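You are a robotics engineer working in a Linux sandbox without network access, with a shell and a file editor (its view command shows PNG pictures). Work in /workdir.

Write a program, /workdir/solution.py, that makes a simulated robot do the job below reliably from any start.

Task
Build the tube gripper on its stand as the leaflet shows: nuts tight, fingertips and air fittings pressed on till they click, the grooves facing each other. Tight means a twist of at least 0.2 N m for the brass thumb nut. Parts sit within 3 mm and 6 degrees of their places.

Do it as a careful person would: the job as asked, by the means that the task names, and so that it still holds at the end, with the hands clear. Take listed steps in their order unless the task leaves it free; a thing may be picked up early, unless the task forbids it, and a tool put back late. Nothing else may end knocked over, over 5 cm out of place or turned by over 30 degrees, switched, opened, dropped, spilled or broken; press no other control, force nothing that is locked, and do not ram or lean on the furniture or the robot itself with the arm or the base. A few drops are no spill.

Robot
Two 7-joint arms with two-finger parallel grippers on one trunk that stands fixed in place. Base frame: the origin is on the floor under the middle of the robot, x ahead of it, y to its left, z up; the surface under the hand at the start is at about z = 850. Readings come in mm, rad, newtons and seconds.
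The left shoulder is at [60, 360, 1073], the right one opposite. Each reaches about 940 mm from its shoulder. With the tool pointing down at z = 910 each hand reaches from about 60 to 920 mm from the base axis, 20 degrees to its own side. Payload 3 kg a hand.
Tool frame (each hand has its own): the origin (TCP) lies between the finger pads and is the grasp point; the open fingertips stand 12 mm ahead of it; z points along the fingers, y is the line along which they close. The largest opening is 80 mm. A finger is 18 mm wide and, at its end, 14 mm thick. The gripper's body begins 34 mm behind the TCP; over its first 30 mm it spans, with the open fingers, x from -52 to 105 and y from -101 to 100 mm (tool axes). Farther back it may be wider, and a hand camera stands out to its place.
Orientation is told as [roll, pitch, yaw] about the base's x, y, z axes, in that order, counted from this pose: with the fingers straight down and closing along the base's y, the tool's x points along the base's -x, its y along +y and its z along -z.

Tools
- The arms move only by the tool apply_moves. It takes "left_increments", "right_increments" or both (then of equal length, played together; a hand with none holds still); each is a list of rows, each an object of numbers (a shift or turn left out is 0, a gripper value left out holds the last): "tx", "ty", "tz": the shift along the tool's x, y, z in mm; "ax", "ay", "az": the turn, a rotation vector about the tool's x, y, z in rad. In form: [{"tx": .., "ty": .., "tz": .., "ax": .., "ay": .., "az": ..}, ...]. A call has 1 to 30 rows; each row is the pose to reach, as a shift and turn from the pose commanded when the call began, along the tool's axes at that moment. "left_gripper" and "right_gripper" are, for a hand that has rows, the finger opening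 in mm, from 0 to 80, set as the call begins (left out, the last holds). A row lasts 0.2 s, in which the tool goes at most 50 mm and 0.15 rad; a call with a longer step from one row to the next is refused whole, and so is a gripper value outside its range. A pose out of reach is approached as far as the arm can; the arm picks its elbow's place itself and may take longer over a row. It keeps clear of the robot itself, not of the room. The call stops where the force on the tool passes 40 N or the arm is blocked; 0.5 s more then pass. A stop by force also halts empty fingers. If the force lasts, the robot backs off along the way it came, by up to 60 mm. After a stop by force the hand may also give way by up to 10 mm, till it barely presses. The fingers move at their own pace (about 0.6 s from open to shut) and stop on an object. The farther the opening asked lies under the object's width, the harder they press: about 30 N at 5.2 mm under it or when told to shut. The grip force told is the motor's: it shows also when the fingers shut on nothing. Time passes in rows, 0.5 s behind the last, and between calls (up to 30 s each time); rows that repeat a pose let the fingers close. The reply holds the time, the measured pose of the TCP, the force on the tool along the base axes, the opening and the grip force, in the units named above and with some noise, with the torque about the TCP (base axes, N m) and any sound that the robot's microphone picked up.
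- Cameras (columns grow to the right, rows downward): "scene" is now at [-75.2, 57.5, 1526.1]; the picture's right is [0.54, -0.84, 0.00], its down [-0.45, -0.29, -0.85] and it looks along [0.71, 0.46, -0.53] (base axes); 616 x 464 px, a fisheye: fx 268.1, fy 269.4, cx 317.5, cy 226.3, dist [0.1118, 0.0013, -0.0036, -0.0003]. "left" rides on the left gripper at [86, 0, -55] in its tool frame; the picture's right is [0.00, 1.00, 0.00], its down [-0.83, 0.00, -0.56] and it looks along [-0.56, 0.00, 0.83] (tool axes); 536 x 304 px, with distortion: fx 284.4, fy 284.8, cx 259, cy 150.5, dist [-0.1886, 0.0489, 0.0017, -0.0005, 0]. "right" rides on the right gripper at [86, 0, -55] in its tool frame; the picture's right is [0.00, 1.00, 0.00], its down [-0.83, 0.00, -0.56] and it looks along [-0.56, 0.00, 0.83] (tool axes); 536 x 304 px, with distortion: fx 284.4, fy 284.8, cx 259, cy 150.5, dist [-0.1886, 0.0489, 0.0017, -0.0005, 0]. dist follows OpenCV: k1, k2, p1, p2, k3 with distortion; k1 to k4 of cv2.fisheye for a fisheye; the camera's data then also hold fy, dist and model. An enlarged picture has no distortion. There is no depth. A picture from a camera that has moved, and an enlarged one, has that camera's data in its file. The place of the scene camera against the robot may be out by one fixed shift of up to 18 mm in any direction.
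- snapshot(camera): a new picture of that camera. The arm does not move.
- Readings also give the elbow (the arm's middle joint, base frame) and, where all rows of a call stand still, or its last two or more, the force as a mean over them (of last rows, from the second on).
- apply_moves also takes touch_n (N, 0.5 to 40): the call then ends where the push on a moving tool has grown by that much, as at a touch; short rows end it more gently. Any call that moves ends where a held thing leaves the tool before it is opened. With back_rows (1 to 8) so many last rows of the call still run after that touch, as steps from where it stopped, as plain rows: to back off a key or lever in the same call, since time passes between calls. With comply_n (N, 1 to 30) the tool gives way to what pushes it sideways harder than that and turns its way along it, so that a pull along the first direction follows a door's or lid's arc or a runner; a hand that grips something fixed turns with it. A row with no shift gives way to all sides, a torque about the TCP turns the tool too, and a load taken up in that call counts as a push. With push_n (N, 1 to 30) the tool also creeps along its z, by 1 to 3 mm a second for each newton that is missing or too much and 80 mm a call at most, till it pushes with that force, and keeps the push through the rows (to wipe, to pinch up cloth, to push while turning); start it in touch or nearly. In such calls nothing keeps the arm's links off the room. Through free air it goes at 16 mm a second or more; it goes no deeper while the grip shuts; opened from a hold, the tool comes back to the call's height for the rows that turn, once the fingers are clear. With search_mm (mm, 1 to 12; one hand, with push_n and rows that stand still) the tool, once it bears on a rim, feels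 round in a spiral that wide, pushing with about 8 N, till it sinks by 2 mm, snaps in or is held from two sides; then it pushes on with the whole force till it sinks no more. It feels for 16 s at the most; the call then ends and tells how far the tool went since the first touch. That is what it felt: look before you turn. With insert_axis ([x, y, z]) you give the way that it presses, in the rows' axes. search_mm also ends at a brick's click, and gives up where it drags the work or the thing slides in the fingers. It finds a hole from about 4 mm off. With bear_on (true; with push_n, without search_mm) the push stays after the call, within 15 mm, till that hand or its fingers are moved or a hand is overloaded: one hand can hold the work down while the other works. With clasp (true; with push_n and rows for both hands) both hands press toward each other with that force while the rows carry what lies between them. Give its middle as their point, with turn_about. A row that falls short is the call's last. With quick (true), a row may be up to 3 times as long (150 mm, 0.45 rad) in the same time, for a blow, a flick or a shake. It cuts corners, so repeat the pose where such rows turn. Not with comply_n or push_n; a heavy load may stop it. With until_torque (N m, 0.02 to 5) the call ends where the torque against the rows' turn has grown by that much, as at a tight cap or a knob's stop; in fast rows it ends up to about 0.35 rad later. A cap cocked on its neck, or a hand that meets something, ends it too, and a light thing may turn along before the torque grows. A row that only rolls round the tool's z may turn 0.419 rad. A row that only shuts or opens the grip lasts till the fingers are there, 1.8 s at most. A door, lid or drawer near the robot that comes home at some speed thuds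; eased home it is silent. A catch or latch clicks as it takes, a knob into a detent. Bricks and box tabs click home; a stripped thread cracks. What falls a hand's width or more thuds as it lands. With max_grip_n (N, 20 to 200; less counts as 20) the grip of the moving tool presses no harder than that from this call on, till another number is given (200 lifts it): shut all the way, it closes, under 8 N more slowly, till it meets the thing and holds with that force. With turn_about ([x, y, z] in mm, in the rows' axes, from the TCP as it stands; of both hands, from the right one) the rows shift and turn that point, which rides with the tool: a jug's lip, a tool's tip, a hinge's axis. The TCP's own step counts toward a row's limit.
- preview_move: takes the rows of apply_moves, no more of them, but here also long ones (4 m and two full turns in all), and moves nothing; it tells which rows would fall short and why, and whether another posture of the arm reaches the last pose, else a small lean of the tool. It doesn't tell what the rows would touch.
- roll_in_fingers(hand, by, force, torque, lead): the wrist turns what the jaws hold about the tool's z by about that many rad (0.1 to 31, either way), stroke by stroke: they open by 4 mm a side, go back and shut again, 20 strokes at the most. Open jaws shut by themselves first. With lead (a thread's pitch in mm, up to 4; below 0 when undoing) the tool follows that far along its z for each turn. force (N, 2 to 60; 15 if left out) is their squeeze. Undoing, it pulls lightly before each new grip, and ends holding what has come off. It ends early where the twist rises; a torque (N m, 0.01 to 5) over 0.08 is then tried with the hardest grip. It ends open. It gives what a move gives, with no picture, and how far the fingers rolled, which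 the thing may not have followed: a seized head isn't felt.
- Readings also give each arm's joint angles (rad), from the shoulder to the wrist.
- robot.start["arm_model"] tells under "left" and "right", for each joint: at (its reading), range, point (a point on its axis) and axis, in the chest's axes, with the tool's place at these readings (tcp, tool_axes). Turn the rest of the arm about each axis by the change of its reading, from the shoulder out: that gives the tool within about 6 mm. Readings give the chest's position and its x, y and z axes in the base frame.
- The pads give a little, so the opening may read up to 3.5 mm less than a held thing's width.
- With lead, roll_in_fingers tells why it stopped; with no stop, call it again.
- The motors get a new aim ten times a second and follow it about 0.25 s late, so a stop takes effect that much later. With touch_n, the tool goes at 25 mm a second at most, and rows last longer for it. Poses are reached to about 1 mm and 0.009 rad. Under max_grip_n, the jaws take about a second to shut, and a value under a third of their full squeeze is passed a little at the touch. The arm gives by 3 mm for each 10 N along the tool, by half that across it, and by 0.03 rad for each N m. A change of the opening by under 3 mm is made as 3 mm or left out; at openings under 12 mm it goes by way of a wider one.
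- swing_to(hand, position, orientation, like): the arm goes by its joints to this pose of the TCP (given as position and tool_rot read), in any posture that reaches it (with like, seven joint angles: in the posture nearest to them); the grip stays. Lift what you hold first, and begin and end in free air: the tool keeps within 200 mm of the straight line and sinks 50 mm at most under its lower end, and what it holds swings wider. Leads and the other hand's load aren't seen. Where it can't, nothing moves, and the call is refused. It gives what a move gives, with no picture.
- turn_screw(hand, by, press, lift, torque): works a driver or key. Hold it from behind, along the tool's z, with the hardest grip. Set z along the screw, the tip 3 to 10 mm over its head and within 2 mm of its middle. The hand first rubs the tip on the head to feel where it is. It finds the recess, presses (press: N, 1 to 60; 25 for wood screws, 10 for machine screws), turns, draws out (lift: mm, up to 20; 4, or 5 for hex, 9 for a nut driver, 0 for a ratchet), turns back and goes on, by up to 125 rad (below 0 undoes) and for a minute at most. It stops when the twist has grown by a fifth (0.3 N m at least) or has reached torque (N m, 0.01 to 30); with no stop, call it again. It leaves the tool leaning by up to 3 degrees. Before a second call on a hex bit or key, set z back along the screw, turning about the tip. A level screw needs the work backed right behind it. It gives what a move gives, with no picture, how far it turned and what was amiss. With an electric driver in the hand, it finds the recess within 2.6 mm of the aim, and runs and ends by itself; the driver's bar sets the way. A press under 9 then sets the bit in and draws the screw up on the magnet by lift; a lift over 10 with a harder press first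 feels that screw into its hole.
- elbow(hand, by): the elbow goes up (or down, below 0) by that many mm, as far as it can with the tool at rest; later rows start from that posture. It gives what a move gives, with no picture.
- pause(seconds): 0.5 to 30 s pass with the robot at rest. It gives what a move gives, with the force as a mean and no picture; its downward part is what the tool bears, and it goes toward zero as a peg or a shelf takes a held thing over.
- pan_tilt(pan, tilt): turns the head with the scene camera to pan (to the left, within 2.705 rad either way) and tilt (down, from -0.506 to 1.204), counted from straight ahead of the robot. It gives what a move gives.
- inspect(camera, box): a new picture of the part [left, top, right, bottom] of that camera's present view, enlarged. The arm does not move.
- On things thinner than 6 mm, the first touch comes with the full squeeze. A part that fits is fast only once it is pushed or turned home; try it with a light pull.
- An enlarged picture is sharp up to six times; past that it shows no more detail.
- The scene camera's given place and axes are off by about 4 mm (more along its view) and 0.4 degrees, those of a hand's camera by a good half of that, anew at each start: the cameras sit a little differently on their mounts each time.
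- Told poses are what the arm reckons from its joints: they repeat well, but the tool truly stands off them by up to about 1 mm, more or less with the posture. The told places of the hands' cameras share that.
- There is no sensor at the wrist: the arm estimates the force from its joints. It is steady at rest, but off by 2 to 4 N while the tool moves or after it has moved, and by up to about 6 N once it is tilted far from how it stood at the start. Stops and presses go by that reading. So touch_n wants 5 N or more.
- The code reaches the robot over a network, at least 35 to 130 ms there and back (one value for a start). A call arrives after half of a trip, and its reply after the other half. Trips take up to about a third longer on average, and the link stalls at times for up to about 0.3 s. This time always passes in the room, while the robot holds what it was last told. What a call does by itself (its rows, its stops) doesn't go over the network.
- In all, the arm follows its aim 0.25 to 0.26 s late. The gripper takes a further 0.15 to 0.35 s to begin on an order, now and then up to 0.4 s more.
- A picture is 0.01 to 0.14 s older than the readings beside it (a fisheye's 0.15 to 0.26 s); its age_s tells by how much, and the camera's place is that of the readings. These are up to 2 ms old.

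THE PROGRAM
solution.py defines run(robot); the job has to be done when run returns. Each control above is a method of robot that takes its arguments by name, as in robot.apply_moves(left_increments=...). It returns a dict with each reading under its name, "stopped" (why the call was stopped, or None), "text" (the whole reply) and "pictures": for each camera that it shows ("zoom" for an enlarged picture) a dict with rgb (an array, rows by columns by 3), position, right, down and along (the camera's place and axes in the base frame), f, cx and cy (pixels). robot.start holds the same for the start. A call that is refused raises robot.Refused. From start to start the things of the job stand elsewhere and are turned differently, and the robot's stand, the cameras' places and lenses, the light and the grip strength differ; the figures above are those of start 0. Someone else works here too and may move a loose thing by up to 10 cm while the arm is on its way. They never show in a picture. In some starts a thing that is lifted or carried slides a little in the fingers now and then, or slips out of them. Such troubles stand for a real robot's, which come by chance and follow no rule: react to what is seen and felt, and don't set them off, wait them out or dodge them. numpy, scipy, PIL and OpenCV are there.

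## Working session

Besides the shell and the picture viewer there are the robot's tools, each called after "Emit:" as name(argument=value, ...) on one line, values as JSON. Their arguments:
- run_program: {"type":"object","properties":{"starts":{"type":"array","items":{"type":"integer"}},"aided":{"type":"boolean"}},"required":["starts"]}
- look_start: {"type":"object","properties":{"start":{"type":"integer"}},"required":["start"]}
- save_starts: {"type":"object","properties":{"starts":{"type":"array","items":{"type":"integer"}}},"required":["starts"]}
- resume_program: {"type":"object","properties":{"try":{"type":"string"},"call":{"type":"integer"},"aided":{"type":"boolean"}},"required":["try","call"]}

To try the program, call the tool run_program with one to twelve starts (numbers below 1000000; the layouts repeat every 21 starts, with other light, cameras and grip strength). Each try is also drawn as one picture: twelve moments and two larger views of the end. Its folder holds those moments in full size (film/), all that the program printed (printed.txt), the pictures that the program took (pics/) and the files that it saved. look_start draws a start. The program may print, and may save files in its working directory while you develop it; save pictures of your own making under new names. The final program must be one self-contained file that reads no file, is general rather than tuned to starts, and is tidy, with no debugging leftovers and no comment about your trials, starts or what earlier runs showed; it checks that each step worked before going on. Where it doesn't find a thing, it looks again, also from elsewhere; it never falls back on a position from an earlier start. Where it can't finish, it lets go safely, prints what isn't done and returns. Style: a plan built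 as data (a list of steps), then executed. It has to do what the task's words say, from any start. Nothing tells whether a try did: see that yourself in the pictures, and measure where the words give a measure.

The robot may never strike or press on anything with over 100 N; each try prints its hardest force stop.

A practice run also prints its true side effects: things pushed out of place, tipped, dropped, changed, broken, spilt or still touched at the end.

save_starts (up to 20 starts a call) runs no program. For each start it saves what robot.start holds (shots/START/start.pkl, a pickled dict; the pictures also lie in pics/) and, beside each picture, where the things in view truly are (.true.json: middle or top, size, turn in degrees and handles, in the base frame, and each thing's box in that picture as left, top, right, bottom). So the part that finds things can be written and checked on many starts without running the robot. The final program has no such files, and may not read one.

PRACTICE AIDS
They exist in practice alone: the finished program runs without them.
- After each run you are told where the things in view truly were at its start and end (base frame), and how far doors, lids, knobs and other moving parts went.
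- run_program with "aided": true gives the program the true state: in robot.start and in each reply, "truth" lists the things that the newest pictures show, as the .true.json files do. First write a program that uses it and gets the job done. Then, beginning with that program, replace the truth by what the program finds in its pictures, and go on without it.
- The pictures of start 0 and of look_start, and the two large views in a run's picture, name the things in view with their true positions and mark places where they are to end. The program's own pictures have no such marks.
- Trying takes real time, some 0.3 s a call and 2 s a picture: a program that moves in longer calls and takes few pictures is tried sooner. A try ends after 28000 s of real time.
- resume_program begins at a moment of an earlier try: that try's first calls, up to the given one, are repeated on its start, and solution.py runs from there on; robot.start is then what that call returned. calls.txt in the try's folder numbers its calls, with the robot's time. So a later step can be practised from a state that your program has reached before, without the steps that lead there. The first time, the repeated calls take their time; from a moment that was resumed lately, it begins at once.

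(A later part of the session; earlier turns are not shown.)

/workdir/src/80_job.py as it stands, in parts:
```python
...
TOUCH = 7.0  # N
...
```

Emit:
run_program(starts=[2,3])

```text
start 2: the program ran to its end; ended at 299 s after 206 calls; force stops 0; side effects: none; picture: runs/013_start2/film.png
truly, at the start (base frame, mm): service stand middle [676.0, 143.0, 873.0], turned -93.0 degrees; gripper body middle [747.0, 385.0, 891.0], turned 73.0 degrees; gripper finger middle [607.0, 344.0, 885.0], turned 59.0 degrees; jaw sensor middle [547.0, 27.0, 879.0], turned -43.0 degrees; gripper finger middle [593.0, 281.0, 885.0], turned -31.0 degrees; jaw sensor middle [621.0, -252.0, 871.0], turned 56.0 degrees; grooved fingertip middle [684.0, -13.0, 869.0], turned 35.0 degrees; brass thumb nut middle [769.0, -47.0, 866.0], turned 77.0 degrees; air fitting middle [558.0, 109.0, 865.0], turned 161.0 degrees; grooved fingertip middle [641.0, -105.0, 869.0], turned 54.0 degrees; brass thumb nut middle [787.0, 146.0, 866.0], turned 4.0 degrees; air fitting middle [577.0, -174.0, 857.0], turned -107.0 degrees; blank tube middle [571.0, 576.0, 905.0], turned -90.0 degrees; gripper kit board middle [668.0, 143.0, 860.0], turned -93.0 degrees; sample tube middle [571.0, 628.0, 905.0], turned -90.0 degrees; glass test tube middle [597.0, 627.0, 905.0], turned -90.0 degrees
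truly, at the end (base frame, mm): service stand middle [676.0, 143.0, 873.0], turned -93.0 degrees; gripper body middle [672.0, 143.0, 908.0], turned -93.0 degrees; gripper finger middle [686.0, 103.0, 949.0], turned -93.0 degrees; jaw sensor middle [547.0, 27.0, 879.0], turned -43.0 degrees; gripper finger middle [690.0, 181.0, 949.0], turned 88.0 degrees; jaw sensor middle [621.0, -252.0, 871.0], turned 56.0 degrees; grooved fingertip middle [684.0, -13.0, 869.0], turned 35.0 degrees; brass thumb nut middle [685.0, 85.0, 945.0], turned 89.0 degrees; air fitting middle [559.0, 111.0, 865.0], turned 74.0 degrees; grooved fingertip middle [641.0, -105.0, 869.0], turned 54.0 degrees; brass thumb nut middle [787.0, 146.0, 866.0], turned 4.0 degrees; gripper kit board middle [668.0, 143.0, 860.0], turned -93.0 degrees; gripper leaflet middle [933.0, 161.0, 983.0], turned -89.0 degrees; blank tube middle [571.0, 576.0, 905.0], turned -90.0 degrees; sample tube middle [571.0, 628.0, 905.0], turned -90.0 degrees; glass test tube middle [597.0, 627.0, 905.0], turned -90.0 degrees
inger
 145   198s likely finger [(0.73, [593.0, 282.0]), (0.36, [554.0, 137.0]), (0.36, [996.0, 366.0]), (0.34, [661.0, 201.0])]
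 154   213s examine left finger share 0.77 score 121 col 1.00 at [592.5 282.3 886.8] up [ 0. -0.  1.] low 859.7
 154   213s move left final width 18 tcp in part [ 5.  0. 32.] pick [ -0. -31.] put [ 0. 87.] to [688. 153. 921.] up [-0.  0.  1.] cpu 28 mem 164
 156   219s pregrasp finger share 0.76 score 63 col 1.00 at [592.6 282.  885.1] up [ 0. -0.  1.] low 857.9 d [ 0.11 -0.23 -0.  ] [ 0.  -0.3 -0.4] deg
 161   226s descent None [ 0.07 -1.04  0.61] gap 17.6 18
 165   234s work service stand share 0.72 score 270 col 1.00 at [675.5 143.7 917. ] up [-0. -0.  1.] low 858.7 d [0.88 1.37 0.01] [ 0.1  0.  -0.2] deg
 167   236s in hand finger share 0.77 score 52 col 1.00 at [689.6 181.9 978.8] up [ 0. -0.  1.] low 951.8 d [-0.09  0.4   0.25] [ 0.3  0.  -0. ] deg
 171   242s lower stopped in row 14 (left hand): the force on the tool changed by as much as was asked; the commanded pose now lies on the row's line, as far along as the tool got [-0.25 -0.17  1.39] [-0.3 -0.1  1.4]
 173   246s ===== right thumb nut
 173   246s likely thumb nut [(0.69, [771.0, -50.0]), (0.38, [626.0, -254.0]), (0.19, [626.0, 458.0]), (0.18, [548.0, 13.0])]
 185   269s CROSS None [-0.03  1.02  0.84  1.02 -0.79  1.29 -2.18] [ 0.38  0.86  0.05  1.05 -0.11  1.16 -2.42]
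 186   269s examine right thumb nut share 0.75 score 49 col 1.00 at [768.4 -46.4 867.2] up [-0.  0.  1.] low 859.2
 186   269s move right final width 25.2 tcp in part [-0.  0. 18.] pick [-0. 30.] put [ 0. 42.] to [685.  85. 930.] up [-0.  0.  1.] cpu 31 mem 168
 189   277s pregrasp thumb nut share 0.71 score 42 col 1.00 at [769.6 -45.7 866. ] up [0. 0. 1.] low 858.0 d [1.2 0.7 0. ] [ 0.1 -0.1 -0. ] deg
 194   283s descent None [ 0.27 -0.02 -0.21] gap 24.6 25.2
 198   289s work service stand share 0.64 score 314 col 1.00 at [675.8 143.8 917.1] up [-0. -0.  1.] low 858.6 d [0.34 0.17 0.03] [0.1 0.1 0.4] deg
 200   291s in hand thumb nut share 0.80 score 54 col 0.85 at [685.   84.7 960.6] up [-0.01  0.    1.  ] low 952.5 d [-0.26 -0.61  1.08] [-0.5  0.6 -0. ] deg
 204   296s lower stopped in row 7 (right hand): the force on the tool changed by as much as was asked; the commanded pose now lies on the row's line, as far along as the tool got [-0.36  0.33  7.44] [ 0.9 -0.9  0.4]
Not done: left thumb nut, right fingertip, left fingertip, right air fitting, left air fitting, right jaw sensor, left jaw sensor

start 3: the program ran to its end; ended at 475 s after 315 calls; force stops 0; side effects: none; picture: runs/013_start3/film.png
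truly, at the start (base frame, mm): service stand middle [683.0, 139.0, 873.0], turned -90.0 degrees; gripper body middle [719.0, 440.0, 891.0], turned 68.0 degrees; gripper finger middle [552.0, 356.0, 885.0], turned 88.0 degrees; jaw sensor middle [528.0, 87.0, 871.0], turned -98.0 degrees; gripper finger middle [564.0, 137.0, 885.0], turned -98.0 degrees; jaw sensor middle [518.0, 44.0, 871.0], turned -133.0 degrees; grooved fingertip middle [706.0, -125.0, 869.0], turned 99.0 degrees; brass thumb nut middle [797.0, 264.0, 866.0], turned -126.0 degrees; air fitting middle [715.0, -187.0, 857.0], turned -32.0 degrees; grooved fingertip middle [799.0, -53.0, 869.0], turned 74.0 degrees; brass thumb nut middle [662.0, -114.0, 866.0], turned 5.0 degrees; air fitting middle [624.0, -198.0, 857.0], turned 23.0 degrees; gripper kit board middle [675.0, 139.0, 860.0], turned -90.0 degrees; blank tube middle [571.0, 626.0, 905.0], turned -90.0 degrees
truly, at the end (base frame, mm): service stand middle [684.0, 139.0, 873.0], turned -90.0 degrees; gripper body middle [680.0, 139.0, 908.0], turned -90.0 degrees; gripper finger middle [696.0, 178.0, 949.0], turned 89.0 degrees; jaw sensor middle [528.0, 87.0, 871.0], turned -98.0 degrees; gripper finger middle [695.0, 101.0, 949.0], turned -90.0 degrees; jaw sensor middle [518.0, 44.0, 871.0], turned -133.0 degrees; grooved fingertip middle [706.0, -125.0, 869.0], turned 99.0 degrees; brass thumb nut middle [695.0, 81.0, 945.0], turned 165.0 degrees; air fitting middle [715.0, -187.0, 857.0], turned -32.0 degrees; grooved fingertip middle [799.0, -53.0, 869.0], turned 74.0 degrees; brass thumb nut middle [662.0, -114.0, 866.0], turned 5.0 degrees; air fitting middle [624.0, -198.0, 857.0], turned 23.0 degrees; gripper kit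 board middle [676.0, 139.0, 860.0], turned -90.0 degrees; gripper leaflet middle [938.0, 212.0, 983.0], turned -88.0 degrees; blank tube middle [571.0, 626.0, 905.0], turned -90.0 degrees; sample tube middle [571.0, 678.0, 905.0], turned -90.0 degrees
1.  ] low 850.0 d [ 3.08  0.99 -0.  ] [-0. -0.  0.] deg UNSURE
 261   383s ASTRAY (array([458.19, -10.45, 858.21]),)
 266   399s CROSS None [-1.7  -0.13  2.41  2.22  0.13  0.93  0.11] [0.56 0.1  0.17 2.22 0.   0.92 0.19]
 273   407s CROSS None [-1.66 -0.12  2.38  2.27 -0.01  0.73 -2.15] [ 0.55  0.09  0.16  2.27 -0.15  0.73 -2.06]
 274   407s examine right thumb nut share 0.30 score -13 col 0.02 at [449.7 -11.3 862.6] up [-0.95  0.05  0.3 ] low 849.4 UNSURE
 275   412s CROSS None [-1.68  0.33  2.49  2.28 -0.18  1.23  0.39] [ 0.56 -0.26  0.18  2.27  0.07  1.22  0.18]
 280   415s likely thumb nut [(0.8, [465.0, 81.0]), (0.86, [666.0, -114.0]), (0.82, [664.0, -114.0]), (0.4, [533.0, 87.0])]
 282   422s CROSS None [-2.22  0.99  2.37  2.25 -0.63  1.69  0.35] [-0.2  -0.58 -0.07  2.3  -0.04  1.42 -0.26]
 292   436s examine left thumb nut share 0.72 score 45 col 1.00 at [464.2  80.3 858.4] up [ 0.   -0.01  1.  ] low 850.4
 292   436s move right final width 25.2 tcp in part [-0.  0. 18.] pick [ 0. 50.] put [-0. 44.] to [696.  81. 930.] up [ 0. -0.  1.] cpu 45 mem 186
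 296   451s CROSS None [-1.45 -0.55  2.22  2.    0.57  0.89 -0.42] [ 0.65  0.35  0.18  2.03 -0.09  0.78  0.01]
 297   453s CROSS None [-1.5  -0.59  2.28  2.    0.61  0.84 -0.44] [ 0.65  0.4   0.18  2.03 -0.11  0.72  0.03]
 298   453s pregrasp thumb nut share 0.66 score 36 col 1.00 at [463.6  81.1 858. ] up [-0.  0.  1.] low 850.0 d [-0.61  0.81  0.  ] [ 0.2 -0.  -0.1] deg
 303   459s descent None [ 0.62 -0.74  0.25] gap 25.2 25.2
 304   461s CROSS None [-1.35 -0.41  2.09  1.96  0.42  1.01 -0.33] [ 0.65  0.23  0.18  1.97 -0.05  0.95 -0.01]
 305   464s CROSS None [-2.1  -0.99  2.31  0.97  0.68  1.41 -0.4 ] [ 0.57  0.85  0.09  0.98 -0.07  1.32 -0.13]
 306   466s CROSS None [-2.1  -1.    2.34  1.01  0.67  1.35 -0.4 ] [ 0.57  0.86  0.09  1.03 -0.07  1.25 -0.12]
 307   466s work service stand share 0.71 score 419 col 1.00 at [684.  140.5 917.1] up [-0.  0.  1.] low 858.7 d [-0.34  1.16  0.04] [-0.  -0.   0.2] deg
 309   467s in hand thumb nut share 0.74 score 46 col 0.85 at [695.4  82.1 961. ] up [ 0.01 -0.01  1.  ] low 952.9 d [-0.44 -0.49  0.72] [ 0.2 -0.5  0. ] deg
 313   472s lower stopped in row 7 (right hand): the force on the tool changed by as much as was asked; the commanded pose now lies on the row's line, as far along as the tool got [-0.26 -0.61  7.42] [-0.8  0.8  1.2]
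Not done: left thumb nut, right fingertip, left fingertip, right air fitting, left air fitting, right jaw sensor, left jaw sensor
```

```bash
cd /workdir; cat > dev/log.sh <<'E'
#!/bin/bash
# log.sh folder [pattern]
sed -E 's/stopped in row [0-9]+ \((left|right) hand\): the force on the tool changed by as much as was asked; the commanded pose now lies on the row.s line, as far along as the tool got/TOUCH/; s/; the commanded pose is now the measured one//; s/ +/ /g; s/service stand //; s/col 1.00 //; s/share //; s/\[ /[/g' /workdir/runs/$1/printed.txt | grep -E "${2:-.}" | cut -c1-${W:-170}
E
chmod +x dev/log.sh; dev/log.sh 013_start3 | head -56; ls runs/013_start2/state; tail -5 runs/013_start2/calls.txt | cut -c1-200
```

```text
 12 10s board [677.05 148.22] 256.66 617.86
 57 61s CROSS None [-0.03 0.41 0.86 1.47 -0.24 1.46 0.84] [0.55 0.3 0.14 1.47 0.02 1.44 0.67]
 74 72s survey [675.57 138.87 858. ] -0.34 0.67 97145
 84 91s examine left 0.83 score 274 at [684.9 139.4 871.9] up [-0. -0.01 1. ] low 857.4
 84 91s ===== body on the stand
 84 91s likely gripper body [(0.56, [723.0, 442.0]), (0.18, [1007.0, -249.0]), (0.18, [894.0, 94.0]), (0.17, [591.0, 168.0])]
 94 107s examine left gripper body 0.79 score 509 at [720.7 440.8 890.6] up [0. -0. 1.] low 857.1
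 94 107s move left final width 42.5 tcp in part [-0. 16. 34.] pick [-0. 68.] put [0. -90.] to [681. 139. 874.] up [0. 0. 1.] cpu 16 mem 161
 97 117s pregrasp gripper body 0.76 score 374 at [720.2 440.9 891.5] up [0. 0. 1.] low 858.3 d [-0.52 0.07 -0.02] [-0.1 0.5 -0.2] deg
 102 125s descent None [0.12 0.29 -0.53] gap 43.8 42.5
 106 133s work 0.79 score 113 at [685.4 138.6 872.5] up [0. 0. 1.] low 858.7 d [0.53 -0.81 0.01] [-0. -0. -0.1] deg
 108 135s in hand gripper body 0.80 score 287 at [682.1 138.8 930.3] up [0. 0. 1.] low 897.2 d [-0.01 0.41 -0.98] [0.2 -0. -0.5] deg
 112 140s lower TOUCH [-0.24 0.49 12.22] [-4.1 -2.5 -4.5]
 113 142s search [-1.34 0.99 0.32] time: 142.5
left_position: [695.9, 138.8, 910.7]
left_tool_rot: [0.004, -0.01, -1.581]
left_wrist_force: [-3.2, -0.1, -2.4]
left_mean force: [-5.83, -0.33, 1.11]
left_torque: [-0.21, -0.26, 0.08]
left_finger_gap: 43.8
left_grasp_force: 28.6
left_joint angles: [-0.042, 0.599, 0.435, 1.705, -0.297, 0.
 115 146s ===== right finger
 115 146s likely finger [(0.78, [565.0, 138.0]), (0.66, [554.0, 356.0]), (0.39, [1010.0, -164.0]), (0.35, [619.0, -9.0])]
 124 160s examine left finger 0.87 score 156 at [565.3 137.5 885.2] up [-0. 0. 1.] low 858.2
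 124 160s move left final width 10 tcp in part [5. 0. 35.] pick [-0. -7.] put [-0. -0.] to [698. 128. 921.] up [0. 0. 1.] cpu 23 mem 161
 126 168s pregrasp finger 0.90 score 161 at [565.7 137.6 885. ] up [0. 0. 1.] low 857.9 d [0.38 0.07 -0. ] [-0.1 -0. -0.4] deg
 131 176s descent None [0.02 -0.34 0.15] gap 9.6 10
 134 180s work 0.69 score 252 at [685.1 140.3 899.7] up [-0. 0. 1.] low 858.7 d [-0.29 1.65 0.02] [0. -0. -0.3] deg
 136 182s in hand finger 0.83 score 132 at [696.3 101.5 979.1] up [0. 0.01 1. ] low 951.9 d [-0.11 -0.14 -0.05] [-0.1 -0.7 -0. ] deg
 140 189s lower None [0.15 -0.02 0.38] [-0.2 -2.1 5.6]
 142 192s ===== left finger
 142 192s likely finger [(0.65, [554.0, 356.0]), (0.39, [1010.0, -164.0]), (0.35, [776.0, 183.0]), (0.33, [576.0, -34.0])]
 151 208s examine left finger 0.86 score 155 at [554.1 356.2 885.1] up [0. -0. 1.] low 858.0
 151 208s move left final width 18 tcp in part [5. 0. 32.] pick [0. -92.] put [0. -91.] to [698. 151. 921.] up [0. -0. 1.] cpu 30 mem 161
 153 213s pregrasp finger 0.81 score 127 at [553.9 356. 885.1] up [0. -0.01 1. ] low 857.9 d [-0.27 -0.22 0. ] [0.1 -0.3 0.2] deg
 158 220s descent None [0.02 0.06 -0.43] gap 17.6 18
 162 227s work 0.73 score 226 at [684.3 139.3 917.1] up [-0. 0. 1.] low 858.7 d [-0.75 -0.92 0. ] [0. -0. 0.1] deg
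 164 228s in hand finger 0.93 score 124 at [698. 177.7 978.7] up [-0. 0.01 1. ] low 951.5 d [0.16 -0.23 0.12] [-0.1 0.4 0.1] deg
 168 235s lower None [-0.25 -0.24 0.64] [-1.8 -3. 3.1]
 170 239s ===== right thumb nut
 170 239s likely thumb nut [(0.9, [801.0, 263.0]), (0.9, [801.0, 263.0]), (0.84, [663.0, -113.0]), (0.83, [663.0, -114.0])]
 182 254s examine left thumb nut 0.78 score 54 at [798.9 265.1 866.5] up [0. -0. 1.] low 858.5
 182 254s move left final width 25.2 tcp in part [-0. 0. 18.] pick [-0. -14.] put [-0. -46.] to [696. 81. 930.] up [0. 0. 1.] cpu 33 mem 168
 186 263s pregrasp thumb nut 0.76 score 49 at [799.2 264.9 866. ] up [0. -0. 1.] low 858.0 d [0.29 -0.13 0. ] [0. -0. 0.] deg
 191 270s descent None [-0.16 -0.25 -0.14] gap 25.0 25.2
 193 274s SOUND heard: thud
 193 274s ASTRAY (array([755.95, 182.39, 1003.77]),)
 205 287s examine left thumb nut 0.44 score 4 col 0.03 at [738.2 170.1 892.2] up [0.89 -0.13 -0.43] low 877.5 UNSURE
 213 298s likely thumb nut [(0.85, [768.0, 206.0]), (0.84, [663.0, -113.0]), (0.83, [663.0, -114.0]), (0.29, [818.0, 62.0])]
 225 313s examine left thumb nut 0.76 score 51 col 0.92 at [767.5 206.6 866.7] up [0.01 -0. 1. ] low 858.6
 225 313s move left rest width 25.2 tcp in part [2.3 0. 20.7] pick [15. 10.] put [15. -60.] to [461. -10. 850.] up [0. 0. 1.] cpu 38 mem 186
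 230 324s pregrasp thumb nut 0.70 score 44 at [767.7 206.9 866.1] up [0.01 0.01 1. ] low 858.0 d [0.22 0.29 0. ] [0.1 0. 0. ] deg
 235 330s descent None [-0.11 0.58 -0.67] gap 24.6 25.2
 239 339s in hand thumb nut 0.67 score 38 at [460.9 -10.5 871.5] up [-0.01 0.01 1. ] low 863.4 d [0.65 0.34 -0.98] [0.4 -0.2 -0. ] deg
 247 359s CROSS None [-0.32 0.2 1.06 2.21 -0.19 0.94 0.34] [0.55 0.1 0.16 2.21 0. 0.93 0.19]
0084_step.pkl
0113_over.pkl
0116_step.pkl
0142_over.pkl
0145_step.pkl
0170_over.pkl
0173_step.pkl
0203_over.pkl
202 292.8 s apply_moves
203 293.9 s apply_moves
204 296.0 s apply_moves
205 297.6 s apply_moves
206 298.8 s apply_moves
```

```bash
cd /workdir && ls && wc -l src/*.py dev/*.py && cat build.py && cat dev/hooks.py dev/ed.py dev/log.sh
```

```text
build.py
dev
pics
runs
shots
solution.py
src
start0
    16 src/00_head.py
    74 src/10_geometry.py
    10 src/15_consts.py
    69 src/20_view.py
    35 src/25_stereo.py
    93 src/30_shape.py
   104 src/32_models.py
   123 src/40_fit.py
    60 src/50_chain.py
    94 src/55_arm.py
   121 src/60_terrain.py
    93 src/62_kinds.py
   118 src/64_planner.py
   206 src/70_scout.py
   172 src/80_job.py
    39 dev/bundle.py
    77 dev/collect.py
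     3 dev/data.py
     4 dev/ed.py
    58 dev/exp1.py
    13 dev/head.py
    69 dev/hooks.py
    18 dev/meas1.py
    27 dev/meas2.py
    44 dev/models0.py
    12 dev/mont.py
    85 dev/pm.py
    10 dev/show1.py
    10 dev/t1.py
    37 dev/t10.py
    17 dev/t11.py
    19 dev/t2.py
    23 dev/t3.py
    24 dev/t4.py
    55 dev/t5.py
    22 dev/t6.py
    39 dev/t7.py
    32 dev/t8.py
    28 dev/t9.py
   111 dev/v0.py
    14 dev/viz.py
    39 dev/xlib.py
  2317 total
"""python build.py [final] [extra.py | 'NAME = value' ...] -> solution.py"""
import glob, sys
args = sys.argv[1:]
final = 'final' in args
text = ''
for f in sorted(glob.glob('/workdir/src/*.py')):
    body = open(f).read().strip('\n') + '\n'
    if final: body = ''.join(l for l in body.splitlines(True) if not l.rstrip().endswith('# dev'))
    text += ('' if not text else '\n' if body.startswith('COLOURS') else '\n\n') + body
if not final:
    text += '\n\n' + open('/workdir/dev/hooks.py').read()
    for a in args: text += '\n' + (open(a).read() if a.endswith('.py') else a) + '\n'
open('/workdir/solution.py', 'w').write(text)
compile(text, 'solution.py', 'exec'); print(len(text.splitlines()), 'lines')
# development hooks, appended to the program in development builds only
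import pickle, time, os, sys, resource
np.set_printoptions(precision=2, suppress=True, linewidth=200)
cv2.setNumThreads(1)
DEV = dict(calls=0, time=0.0, truth={}, shots=0, t0=time.process_time())
STOP_AFTER = 99
class Counted:
    def __init__(self, robot): self.real, self.start, self.Refused = robot, robot.start, robot.Refused
    def __getattr__(self, name):
        if name.startswith('__') or name == 'real': raise AttributeError(name)
        def call(**k):
            DEV['calls'] += 1
            r = getattr(self.real, name)(**k)
            DEV['time'] = r.get('time', DEV['time'])
            if r.get('truth'): DEV['truth'] = r['truth']
            for line in r.get('text', '').split('\n'):
                if line.startswith(('sound', 'heard', 'microphone')): say('SOUND', line)
            return r
        return call
    def __reduce__(self): return (type(None), ())
def say(*a):
    print('%4d %5.0fs' % (DEV['calls'], DEV['time']), *[round(float(x), 2) if isinstance(x, (float, np.floating)) else x for x in a], flush=True)
def overlay(shape, pose, v, size=300):
    P, _, sh = shape.outline(put(inv(pose), v.eye)); P = put(pose, P[sh]); u = v.pixels(P[v.shows(P)])
    im = np.clip(v.image, 0, 255).astype(np.uint8).copy()
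    for a in u: cv2.circle(im, tuple(np.round(a * 16).astype(int).tolist()), 12, (255, 0, 255), -1, cv2.LINE_AA, 4)
    return np.ascontiguousarray(im[:304, :536][::-1, ::-1])
def show(what, kind, fit, views, prior=None):
    mid = put(fit.pose, kind.shape.middle)
    txt = '%s %s share %.2f score %.0f col %.2f at %s up %s low %.1f' % (what, kind.name, fit.share, fit.score, fit.colour, mid.round(1), fit.pose[2, :3], put(fit.pose, kind.shape.corners)[:, 2].min())
    if prior is not None: txt += ' d %s %s deg' % (mid - put(prior, kind.shape.middle), np.degrees(turn_of(fit.pose @ inv(prior))).round(1))
    say(txt + ('' if fit.sure else ' UNSURE'))
    os.makedirs('fits', exist_ok=True)
    ims = [cv2.copyMakeBorder(i, 0, 304 - i.shape[0], 0, 536 - i.shape[1], 0) for i in (overlay(kind.shape, fit.pose, v) for v in views)]
    im = np.hstack(ims); cv2.putText(im, '%d %s %.2f' % (DEV['calls'], what, fit.share), (4, 16), 0, .55, (255, 255, 0), 1)
    cv2.imwrite('fits/%04d_%s.jpg' % (DEV['calls'], what.split()[0]), im[..., ::-1])
    if KEEP_VIEWS:
        small = [(v.pose, v.focal, v.centre, v.image, v.blinds) for v in views]
        pickle.dump((what, kind.name, fit.pose, prior, small, kind.shape if kind.name == STAND.name else None), open('fits/%04d_%s.pkl' % (DEV['calls'], what.split()[0]), 'wb'), protocol=4) if kind.name != STAND.name else None
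KEEP_VIEWS = True
def show_move(kind, move):
    a, b = move.source @ move.grasp, move.target @ move.grasp
    ang = lambda T: np.degrees([np.arccos(min(1, -T[2, 2])) * np.sign(T[2, 0] + 1e-6), heading(-T[:3, 0])]).round()
    say('move', move.arm.side, 'final' if move.final else 'rest', 'width', move.width, 'tcp in part', move.grasp[:3, 3].round(1), 'pick', ang(a), 'put', ang(b), 'to', move.target[:3, 3].round(), 'up', move.target[2, :3],
        'cpu %.0f mem %d' % (time.process_time() - DEV['t0'], resource.getrusage(0).ru_maxrss / 1024))
def keep(name, job):
    H = job.terrain.heights(); im = cv2.applyColorMap(np.clip((H - 850) * 1.5, 0, 255).astype(np.uint8), cv2.COLORMAP_TURBO)[::-1, ::-1]
    cv2.imwrite('%s_%04d.png' % (name, DEV['calls']), im)
def state_of(job):
    return dict(board=job.board, work=job.work, built=vars(job.built), surveys=job.surveys, points=job.terrain.points.astype(np.float32), colours=job.terrain.colours.astype(np.float32),
                scans=[[(v.pose, v.focal, v.centre, v.image, v.blinds) for v in vs] for vs in job.scans[:1] + job.scans[1:][-1:]],
                arms=[dict(chain=vars(a.chain), lens=a.lens, offset=a.offset, correction=a.correction, home=a.home, side=a.side, reading={k: v for k, v in a.reading.items() if k != 'pictures'}) for a in job.arms])
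def view_from(t):
    v = View.__new__(View); v.pose, v.focal, v.centre, im, v.blinds = t; v.image = im; v.size = np.array(im.shape[1::-1]); return v
def job_from(S, robot):
    job = Job.__new__(Job); job.robot = robot; job.terrain = Terrain(); job.terrain.add(S['points'], S['colours'])
    job.board, job.work, job.surveys = S['board'], S['work'], S['surveys']; job.built = Shape(1); vars(job.built).update(S['built'])
    job.scans = [[view_from(t) for t in vs] for vs in S['scans']]; job.arms = []
    for A in S['arms']:
        a = Arm.__new__(Arm); vars(a).update(A); a.chain = Chain.__new__(Chain); vars(a.chain).update(A['chain']); a.robot = robot; job.arms.append(a)
    job.map_ground(); return job
def checkpoint(job, what, *a):
    if not CHECKPOINTS: return
    if what == 'over':
        step, move, held, home = a
        a = (PLAN.index(next(s for s in PLAN if s is step)) if False else [s.name for s in PLAN].index(step.name), dict(vars(move), arm=job.arms.index(move.arm)), held, home)
    os.makedirs('state', exist_ok=True)
    pickle.dump((what, a, state_of(job)), open('state/%04d_%s.pkl' % (DEV['calls'], what), 'wb'))
CHECKPOINTS = True
def sub(f,a,b):
    s=open('/workdir/src/'+f).read(); assert s.count(a)==1,(f,a,s.count(a)); open('/workdir/src/'+f,'w').write(s.replace(a,b))
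def span(f,a,b,new):
    s=open('/workdir/src/'+f).read(); i=s.index(a); j=s.index(b,i) if b else len(s); open('/workdir/src/'+f,'w').write(s[:i]+new+s[j:])
#!/bin/bash
# log.sh folder [pattern]
sed -E 's/stopped in row [0-9]+ \((left|right) hand\): the force on the tool changed by as much as was asked; the commanded pose now lies on the row.s line, as far along as the tool got/TOUCH/; s/; the commanded pose is now the measured one//; s/ +/ /g; s/service stand //; s/col 1.00 //; s/share //; s/\[ /[/g' /workdir/runs/$1/printed.txt | grep -E "${2:-.}" | cut -c1-${W:-170}
```

```bash
cd /workdir && cat src/00_head.py src/10_geometry.py src/15_consts.py src/20_view.py src/25_stereo.py src/30_shape.py src/32_models.py
```

```text
"""Builds the tube gripper on its stand.

The hand cameras map the bench by stereo and find each part by fitting a model of its edges. A planner picks the arm and
the grasp, and puts a part down on the way where it has to be turned or passed on. Lengths are in mm, angles in rad.
"""
from dataclasses import dataclass, replace
from functools import cached_property
from itertools import islice, product

import cv2
import numpy as np
from numpy.lib.stride_tricks import sliding_window_view
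from numpy.linalg import inv, norm
from scipy import ndimage
from scipy.spatial import ConvexHull, cKDTree
from scipy.spatial.transform import Rotation
# ---------------------------------------------------------------- poses (4 x 4 matrices, mm)

DOWN = np.diag([-1.0, 1.0, -1.0])
X_AXIS, Y_AXIS, Z_AXIS = np.eye(3)


def frame(shift=(0, 0, 0), turn=(0, 0, 0)):
    """The pose with this shift and rotation vector; stacks of either give a stack of poses."""
    shift, turn = np.broadcast_arrays(np.asarray(shift, float), np.asarray(turn, float))
    pose = np.zeros(shift.shape[:-1] + (4, 4))
    pose[..., :3, :3] = Rotation.from_rotvec(turn.reshape(-1, 3).copy()).as_matrix().reshape(shift.shape[:-1] + (3, 3))
    pose[..., :3, 3] = shift
    pose[..., 3, 3] = 1
    return pose


def spin(axis, angle):
    return frame(turn=np.multiply.outer(angle, axis))


def from_axes(x, y, z, origin=(0, 0, 0)):
    u, _, vt = np.linalg.svd(np.column_stack([x, y, z]))
    pose = frame(origin)
    pose[:3, :3] = u @ vt
    return pose


def from_reading(position, angles):
    return from_axes(*(Rotation.from_euler("xyz", angles).as_matrix() @ DOWN).T, position)


def to_angles(pose):
    return Rotation.from_matrix(pose[:3, :3] @ DOWN).as_euler("xyz")


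def put(pose, points):
    """Points (n x 3, or one) carried by a pose or by each of a stack of poses."""
    points = np.asarray(points, float)
    origin = pose[..., None, :3, 3] if points.ndim > 1 else pose[..., :3, 3]
    return points @ np.swapaxes(pose[..., :3, :3], -1, -2) + origin


def turn_of(pose):
    turns = Rotation.from_matrix(pose[..., :3, :3].reshape(-1, 3, 3)).as_rotvec()
    return turns.reshape(pose.shape[:-2] + (3,))


def moved(pose, shift):
    """The pose shifted along the base axes."""
    return frame(shift) @ pose


def unit(vectors):
    vectors = np.asarray(vectors, float)
    return vectors / np.maximum(norm(vectors, axis=-1, keepdims=True), 1e-9)


def between(a, b, share):
    """The pose (or poses) that share of the way from a to b."""
    step = inv(a) @ b
    return a @ frame(np.multiply.outer(share, step[:3, 3]), np.multiply.outer(share, turn_of(step)))


def heading(vector):
    return np.arctan2(vector[1], vector[0])


def tipped_to(pose, own_axis, direction):
    """The pose turned about its origin, by the shortest way, till own_axis lies along direction."""
    axis = pose[:3, :3] @ own_axis
    cross = np.cross(axis, direction)
    result = spin(unit(cross), np.arctan2(norm(cross), axis @ direction)) @ pose
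    result[:3, 3] = pose[:3, 3]
    return result
COLOURS = {  # lowest and highest hue (degrees), saturation and value
    "orange": ((5, 0.5, 0.15), (31, 1, 1)),
    "yellow": ((31, 0.45, 0.1), (85, 1, 1)),
    "green": ((120, 0.13, 0.15), (190, 0.7, 0.8)),
    "blue": ((200, 0.45, 0.15), (240, 1, 1)),
    "metal": ((0, 0, 0.2), (360, 0.3, 1)),
    "dark": ((0, 0, 0), (360, 0.4, 0.55)),
}
TABLE, BOARD = 850.0, 858.0  # heights of the bench and of the kit's board
CAMERA = from_axes((0, 1, 0), (-0.8268, 0, -0.5625), (-0.5625, 0, 0.8268), (85.7, 0, -55.2))  # in the tool's frame
# ---------------------------------------------------------------- pictures

class View:
    """A picture without distortion, its camera's pose, and the solids (the hand's own fingers) that hide part of it."""

    def __init__(self, picture, correction=np.eye(4), blinds=()):
        self.pose = from_axes(picture["right"], picture["down"], picture["along"], picture["position"]) @ correction
        self.focal, self.centre = picture["f"], np.array([picture["cx"], picture["cy"]])
        self.size = np.array(picture["rgb"].shape[1::-1])
        self.image = cv2.GaussianBlur(np.uint8(picture["rgb"]), (0, 0), 0.7)
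        self.blinds = blinds

    @property
    def eye(self):
        return self.pose[:3, 3]

    def pixels(self, points):
        local = (points - self.eye) @ self.pose[:3, :3]
        return self.focal * local[..., :2] / np.maximum(local[..., 2:], 1) + self.centre

    def scale(self, points):
        """Pixels to the millimetre at these points."""
        return self.focal / np.maximum((points - self.eye) @ self.pose[:3, 2], 1)

    def rays(self, pixels):
        return (pixels - self.centre) / self.focal @ self.pose[:3, :2].T + self.pose[:3, 2]

    def on_level(self, pixels, height):
        rays = self.rays(pixels)
        return self.eye + rays * ((height - self.eye[2]) / rays[..., 2])[..., None]

    def shows(self, points):
        pixels = self.pixels(points)
        return ((pixels > 4) & (pixels < self.size - 5)).all(-1) & ~hidden(points, self.eye, self.blinds)

    def colours(self, pixels):
        if not len(pixels):
            return np.zeros(pixels.shape[:-1] + (3,), np.float32)
        grid = pixels.astype(np.float32).reshape(len(pixels), -1, 2)
        found = cv2.remap(self.image, grid, None, cv2.INTER_LINEAR, borderMode=cv2.BORDER_REPLICATE)
        return np.float32(found).reshape(pixels.shape[:-1] + (3,))


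def hull(corners):
    """The planes (outward normal, offset) of the convex solid round these corners."""
    planes = ConvexHull(corners).equations
    return planes[np.unique(planes.round(3), axis=0, return_index=True)[1]]


def hidden(points, eye, solids):
    """Which points the eye cannot see because one of the convex solids is in the way; both may be stacked."""
    result = np.zeros(points.shape[:-1], bool)
    for planes in solids:
        here = points @ planes[:, :3].T + planes[:, 3] + 0.1
        there = (eye @ planes[:, :3].T + planes[:, 3] + 0.1)[..., None, :]
        cut = here / (here - there + 1e-9)
        enters = np.where(here > 0, np.where(there < 0, cut, 2), 0).max(-1)
        leaves = np.where((there > 0) & (here <= 0), cut, 1).min(-1)
        result |= enters < leaves
    return result


def coloured(rgb, name):
    """Which of these colours go by that name."""
    if not rgb.size:
        return np.zeros(rgb.shape[:-1], bool)
    hsv = cv2.cvtColor(np.float32(rgb).reshape(-1, 1, 3) / 255, cv2.COLOR_RGB2HSV).reshape(rgb.shape)
    low, high = COLOURS[name]
    return ((hsv >= low) & (hsv <= high)).all(-1)
def cloud_of(views, near, far):
    """Points and colours on the edges seen in the first view, by a sweep of planes from near to far through all views."""
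    main, others = views[0], views[1:]
    corners = np.float32([(0, 0), (1, 0), (1, 1), (0, 1)]) * main.size

    def detail(view):
        tone = np.log(np.float32(view.image) + 25)
        return tone - cv2.GaussianBlur(tone, (0, 0), 2.5)

    def energy(image):
        return cv2.transform(image * image, np.ones((1, 3)))

    own = detail(main)
    strength = cv2.blur(energy(own), (7, 7))
    rows, columns = np.nonzero(energy(own) > np.maximum(2e-3, 0.8 * strength))
    base = max(norm(view.eye - main.eye) for view in others)
    nearness = np.arange(1 / far, 1 / near, 0.6 / (base * main.focal))
    costs = np.zeros((len(nearness), len(rows)), np.float32)
    for view in others:
        other = detail(view)
        for cost, depth in zip(costs, 1 / nearness):
            warp = cv2.getPerspectiveTransform(np.float32(corners), np.float32(view.pixels(main.eye + depth * main.rays(corners))))
            seen = cv2.warpPerspective(other, warp, tuple(main.size), flags=cv2.INTER_LINEAR | cv2.WARP_INVERSE_MAP)
            cost += np.minimum(cv2.blur(energy(seen - own), (7, 7))[rows, columns] / (strength[rows, columns] + 4e-4), 1) / len(others)
    best, index = np.clip(costs.argmin(0), 1, len(nearness) - 2), np.arange(len(rows))
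    before, at, after = (costs[best + step, index] for step in (-1, 0, 1))
    costs[np.clip(best + np.arange(-3, 4)[:, None], 0, len(nearness) - 1), index] = 1
    sure = (at < 0.2) & (at < 0.5 * costs.min(0) - 0.02) & (at < before) & (at < after)
    level = best + 0.5 * (before - after) / np.maximum(before - 2 * at + after, 1e-6)
    points = main.eye + main.rays(np.column_stack([columns, rows])) / np.interp(level, np.arange(len(nearness)), nearness)[:, None]
    sure &= main.shows(points) & (points[:, 2] > TABLE - 10)
    for reach, least, among in ((5, 6, sure), (20, 30, points[:, 2] > TABLE + 80)):
        among = among & sure
        sure[among] = cKDTree(points[sure]).query_ball_point(points[among], reach / main.scale(points[among]), return_length=True) >= least
    return points[sure], main.image[rows[sure], columns[sure]]
# ---------------------------------------------------------------- shapes

class Shape:
    """A thing's edges, its colours and the convex solids that it is made of.

    An edge is sampled every step mm, as rows of: point, piece of edge, outward direction of a fillet, radius of a fillet or rod.
    """

    def __init__(self, step):
        self.step, self.edges = step, np.zeros((0, 10))
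        self.paints, self.pieces, self.solids = [], [], []

    def mark(self, points, pieces, outward=(0, 0, 0), radius=0.0):
        rows = np.zeros((len(points), 10))
        rows[:, :3], rows[:, 3:6], rows[:, 6:9], rows[:, 9] = points, pieces, outward, radius
        self.edges = np.vstack([self.edges, rows])

    def line(self, start, end, trim=0.6, outward=(0, 0, 0), radius=0.0):
        way = np.subtract(end, start)
        length = norm(way) - 2 * trim
        count = max(1, round(length / self.step))
        self.mark(start + np.outer(trim + length * (np.arange(count) + 0.5) / count, unit(way)), unit(way) * length / count, outward, radius)

    def ring(self, x, y, z, radius):
        spokes = circle(max(8, round(2 * np.pi * radius / self.step)))
        self.mark(radius * spokes + (x, y, z), np.cross(Z_AXIS, spokes) * 2 * np.pi * radius / len(spokes))

    def rim(self, outline, z, trim=0.6):
        for start, end in zip(outline, outline[1:] + outline[:1]):
            self.line((*start, z), (*end, z), trim)

    def solid(self, corners):
        self.pieces.append(np.array(corners, float))
        self.solids.append(hull(corners))

    def block(self, xs, ys, zs, fillet=0.0, corner=0.0, bottom=False):
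        """A box whose upright edges are rounded by corner, and its top and bottom edges by fillet."""
        middle, half = np.mean([xs, ys, zs], 1), np.ptp([xs, ys, zs], 1) / 2
        for way, a, b in product(np.eye(3), (-1, 1), (-1, 1)):
            outward = a * np.roll(way, 1) + b * np.roll(way, 2)
            radius, trim = (corner, fillet) if way[2] else (fillet, corner)
            if bottom or outward[2] >= 0:
                axis = middle + outward * (half - radius)
                self.line(axis - way * half, axis + way * half, trim + 0.5, unit(outward), radius)
        self.solid(middle + (half - 0.3 * np.array([corner, corner, fillet])) * list(product((-1, 1), repeat=3)))

    def rod(self, x, y, zs, radius, rims=(), colour=None):
        for end in rims:
            self.ring(x, y, zs[end], radius)
        for side in (-1, 1):
            self.line((x, y, zs[0]), (x, y, zs[1]), 0.2, radius=side * radius)
        self.solid(np.vstack([radius * circle(12) + (x, y, z) for z in zs]))
        if colour:
            self.paints.append((colour, radius * circle(12) + (x, y, np.mean(zs))))

    def joined(self, other, pose):
        """This shape with another set on it at that pose."""
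        both, turn = Shape(self.step), pose[:3, :3].T
        both.edges, both.paints = self.edges, self.paints
        both.mark(put(pose, other.edges[:, :3]), other.edges[:, 3:6] @ turn, other.edges[:, 6:9] @ turn, other.edges[:, 9])
        both.pieces, both.solids = self.pieces + [put(pose, piece) for piece in other.pieces], self.solids + other.solids_at(pose)
        return both

    def solids_at(self, pose):
        return [planes @ inv(pose) for planes in self.solids]

    @cached_property
    def corners(self):
        return np.vstack(self.pieces)

    @cached_property
    def middle(self):
        return (self.corners.min(0) + self.corners.max(0)) / 2

    @cached_property
    def radius(self):
        return norm(self.corners - self.middle, axis=1).max()

    def outline(self, eye):
        """The edge points as seen from the eye (or from each of a stack), the piece of edge at each, and which of them show."""
        axis, pieces, outward, radius = np.hsplit(self.edges, [3, 6, 9])
        across = np.cross(unit(pieces), eye[..., None, :] - axis)
        near = np.minimum(np.abs(radius) / np.maximum(norm(across, axis=-1, keepdims=True), 1e-6), 1)
        side = np.sign((across * outward).sum(-1, keepdims=True) + 1e-6 * radius)
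        grazed = near * unit(np.cross(across, pieces)) + side * np.sqrt(1 - near ** 2) * unit(across)
        on_fillet = (grazed * outward).sum(-1, keepdims=True) >= 0.707 * norm(outward, axis=1, keepdims=True)
        points = axis + np.abs(radius) * np.where(on_fillet, grazed, outward)
        return points, pieces, ~hidden(points, eye, self.solids)


def circle(count):
    angles = np.arange(count) * 2 * np.pi / count
    return np.column_stack([np.cos(angles), np.sin(angles), np.zeros(count)])
def board_shape():
    shape = Shape(10)
    shape.block((-125, 125), (-310, 310), (-8, 0))
    shape.step = 3
    shape.block((-79, -48.5), (-282, -122), (0, 12), corner=2)
    for y, radius in ((-135, 4.3), (-179, 4.3), (-223, 6.3), (-267, 6.3)):
        shape.ring(-64, y, 12, radius)
    return shape


def stand_shape():
    shape = Shape(4)
    shape.block((-95, 95), (-57.5, 57.5), (0, 16.5), fillet=2.5, corner=2.5)
    shape.step = 1.5
    for x, radius in ((-42, 4), (42, 6)):
        shape.rod(x, 12.5, (16.5, 28.3), radius)
        shape.ring(x, 12.5, 30, radius - 1.5)
    return shape


def body_shape():
    shape = Shape(4)
    shape.block((-72, 72), (-38, 38), (0, 19), corner=4, bottom=True)
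    shape.block((-72, 72), (-5, 37.5), (19, 39.3), fillet=1.2, corner=1.2)
    for side in (-1, 1):
        shape.step = 3
        shape.block((8.2 * side, 68.1 * side), (5.05, 26.95), (41, 46.8))
        shape.step = 1.8
        shape.rod(58 * side, 16, (46.8, 66), 3)
        shape.ring(58 * side, 16, 67, 1.95)
        shape.rod(32 * side, 16, (46.8, 52.8), 2)
        shape.ring(18 * side, -26, 19, 4.1)
        shape.ring(54 * side, -26, 19, 6.15)
    shape.paints.append(("dark", np.array(list(product((-66, -36, 0, 36, 66), (-30, -18), (19,))))))
    return shape


def finger_shape():
    shape = Shape(2)
    shape.block((0, 56), (-9.05, 9.05), (0, 9), corner=2, bottom=True)
    shape.block((0, 10), (-8.9, 8.9), (9, 42.2), fillet=0.6, corner=0.6)
    shape.block((2.5, 7.5), (-5, 5), (42.2, 52.8))
    shape.block((3.7, 6.3), (-3.8, 3.8), (52.8, 54))
    for (x, radius), z in product(((21, 2.2), (47, 3.2)), (0, 9)):
        shape.ring(x, 0, z, radius)
    return shape


def tip_shape():
    shape = Shape(1.5)
    outline = [(9.6, -10), (-9.6, -10), (-9.6, -6), (-3.8, 0), (-9.6, 6), (-9.6, 10), (9.6, 10)]
    shape.rim(outline, 0)
    shape.rim(outline, 22)
    shape.rim([(0.2, -5.2), (5.6, -5.2), (5.6, 5.2), (0.2, 5.2)], 0)
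    for corner in outline:
        shape.line((*corner, 0), (*corner, 22))
    for side in (-1, 1):
        shape.solid([(x, side * y, z) for x, y in ((9.6, -1), (9.6, 10), (-9.6, 10), (-9.6, 6), (-2.8, -1)) for z in (0, 22)])
    shape.paints.append(("orange", np.array([(4, 10, 11), (4, -10, 11), (9.6, 0, 11), (-9.6, 8, 11), (-9.6, -8, 11), (4, 0, 22), (-3, 7, 0), (-3, -7, 0)])))
    return shape


def nut_shape():
    shape = Shape(1.5)
    shape.rod(0, 0, (4, 16), 12.6, rims=(0, 1))
    shape.rod(0, 0, (0, 4), 7, rims=(0,))
    shape.ring(0, 0, 16, 3.2)
    shape.ring(0, 0, 0, 3.2)
    shape.paints.append(("yellow", np.vstack([radius * circle(8) + (0, 0, z) for radius, z in ((9.5, 4), (12.6, 10), (9.5, 16))])))
    return shape


def fitting_shape():
    shape = Shape(1.2)
    shape.rod(0, 0, (1.2, 10), 4, colour="yellow")
    shape.ring(0, 0, 0, 3.1)
    shape.solid(np.vstack([3 * circle(6) + (0, 0, z) for z in (0, 1.2)]))
    shape.rod(0, 0, (10, 23.6), 7, rims=(0, 1))
    shape.rod(0, 0, (24, 28), 6.2, rims=(1,), colour="blue")
    shape.paints.append(("blue", 5 * circle(8) + (0, 0, 28)))
    return shape


def sensor_shape():
    shape = Shape(1.5)
    shape.rod(0, 0, (1.2, 22), 6)
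    shape.ring(0, 0, 3.2, 6)
    shape.solid(np.vstack([4.8 * circle(12) + (0, 0, z) for z in (0, 1.2)]))
    shape.rod(0, 0, (22, 37), 6.85, rims=(0,), colour="yellow")
    shape.rod(0, 0, (38, 43), 4, rims=(1,), colour="yellow")
    return shape


def pads_shape(gap):
    """The hand's own pads and fingers, in the tool's frame."""
    shape = Shape(1)
    for side in (-1, 1):
        face, inner, seam, back = (side * (gap / 2 + depth) for depth in (0.5, 3, 9.0, 14))
        shape.solid(list(product((-9, 9), (face, back), (-6, 9.1))))
        shape.solid([(x, side * (gap / 2 + y), z) for x in (-10.5, 10.5) for y, z in ((10, -7), (15, -7), (25, -23), (25, -34), (12, -34))])
        shape.line((9, seam, -6), (9, seam, 9.1), 1.5)
        for x, z in ((9, 9.1), (9, -6), (-9, -6)):
            shape.line((x, inner, z), (x, seam, z))
    return shape
```

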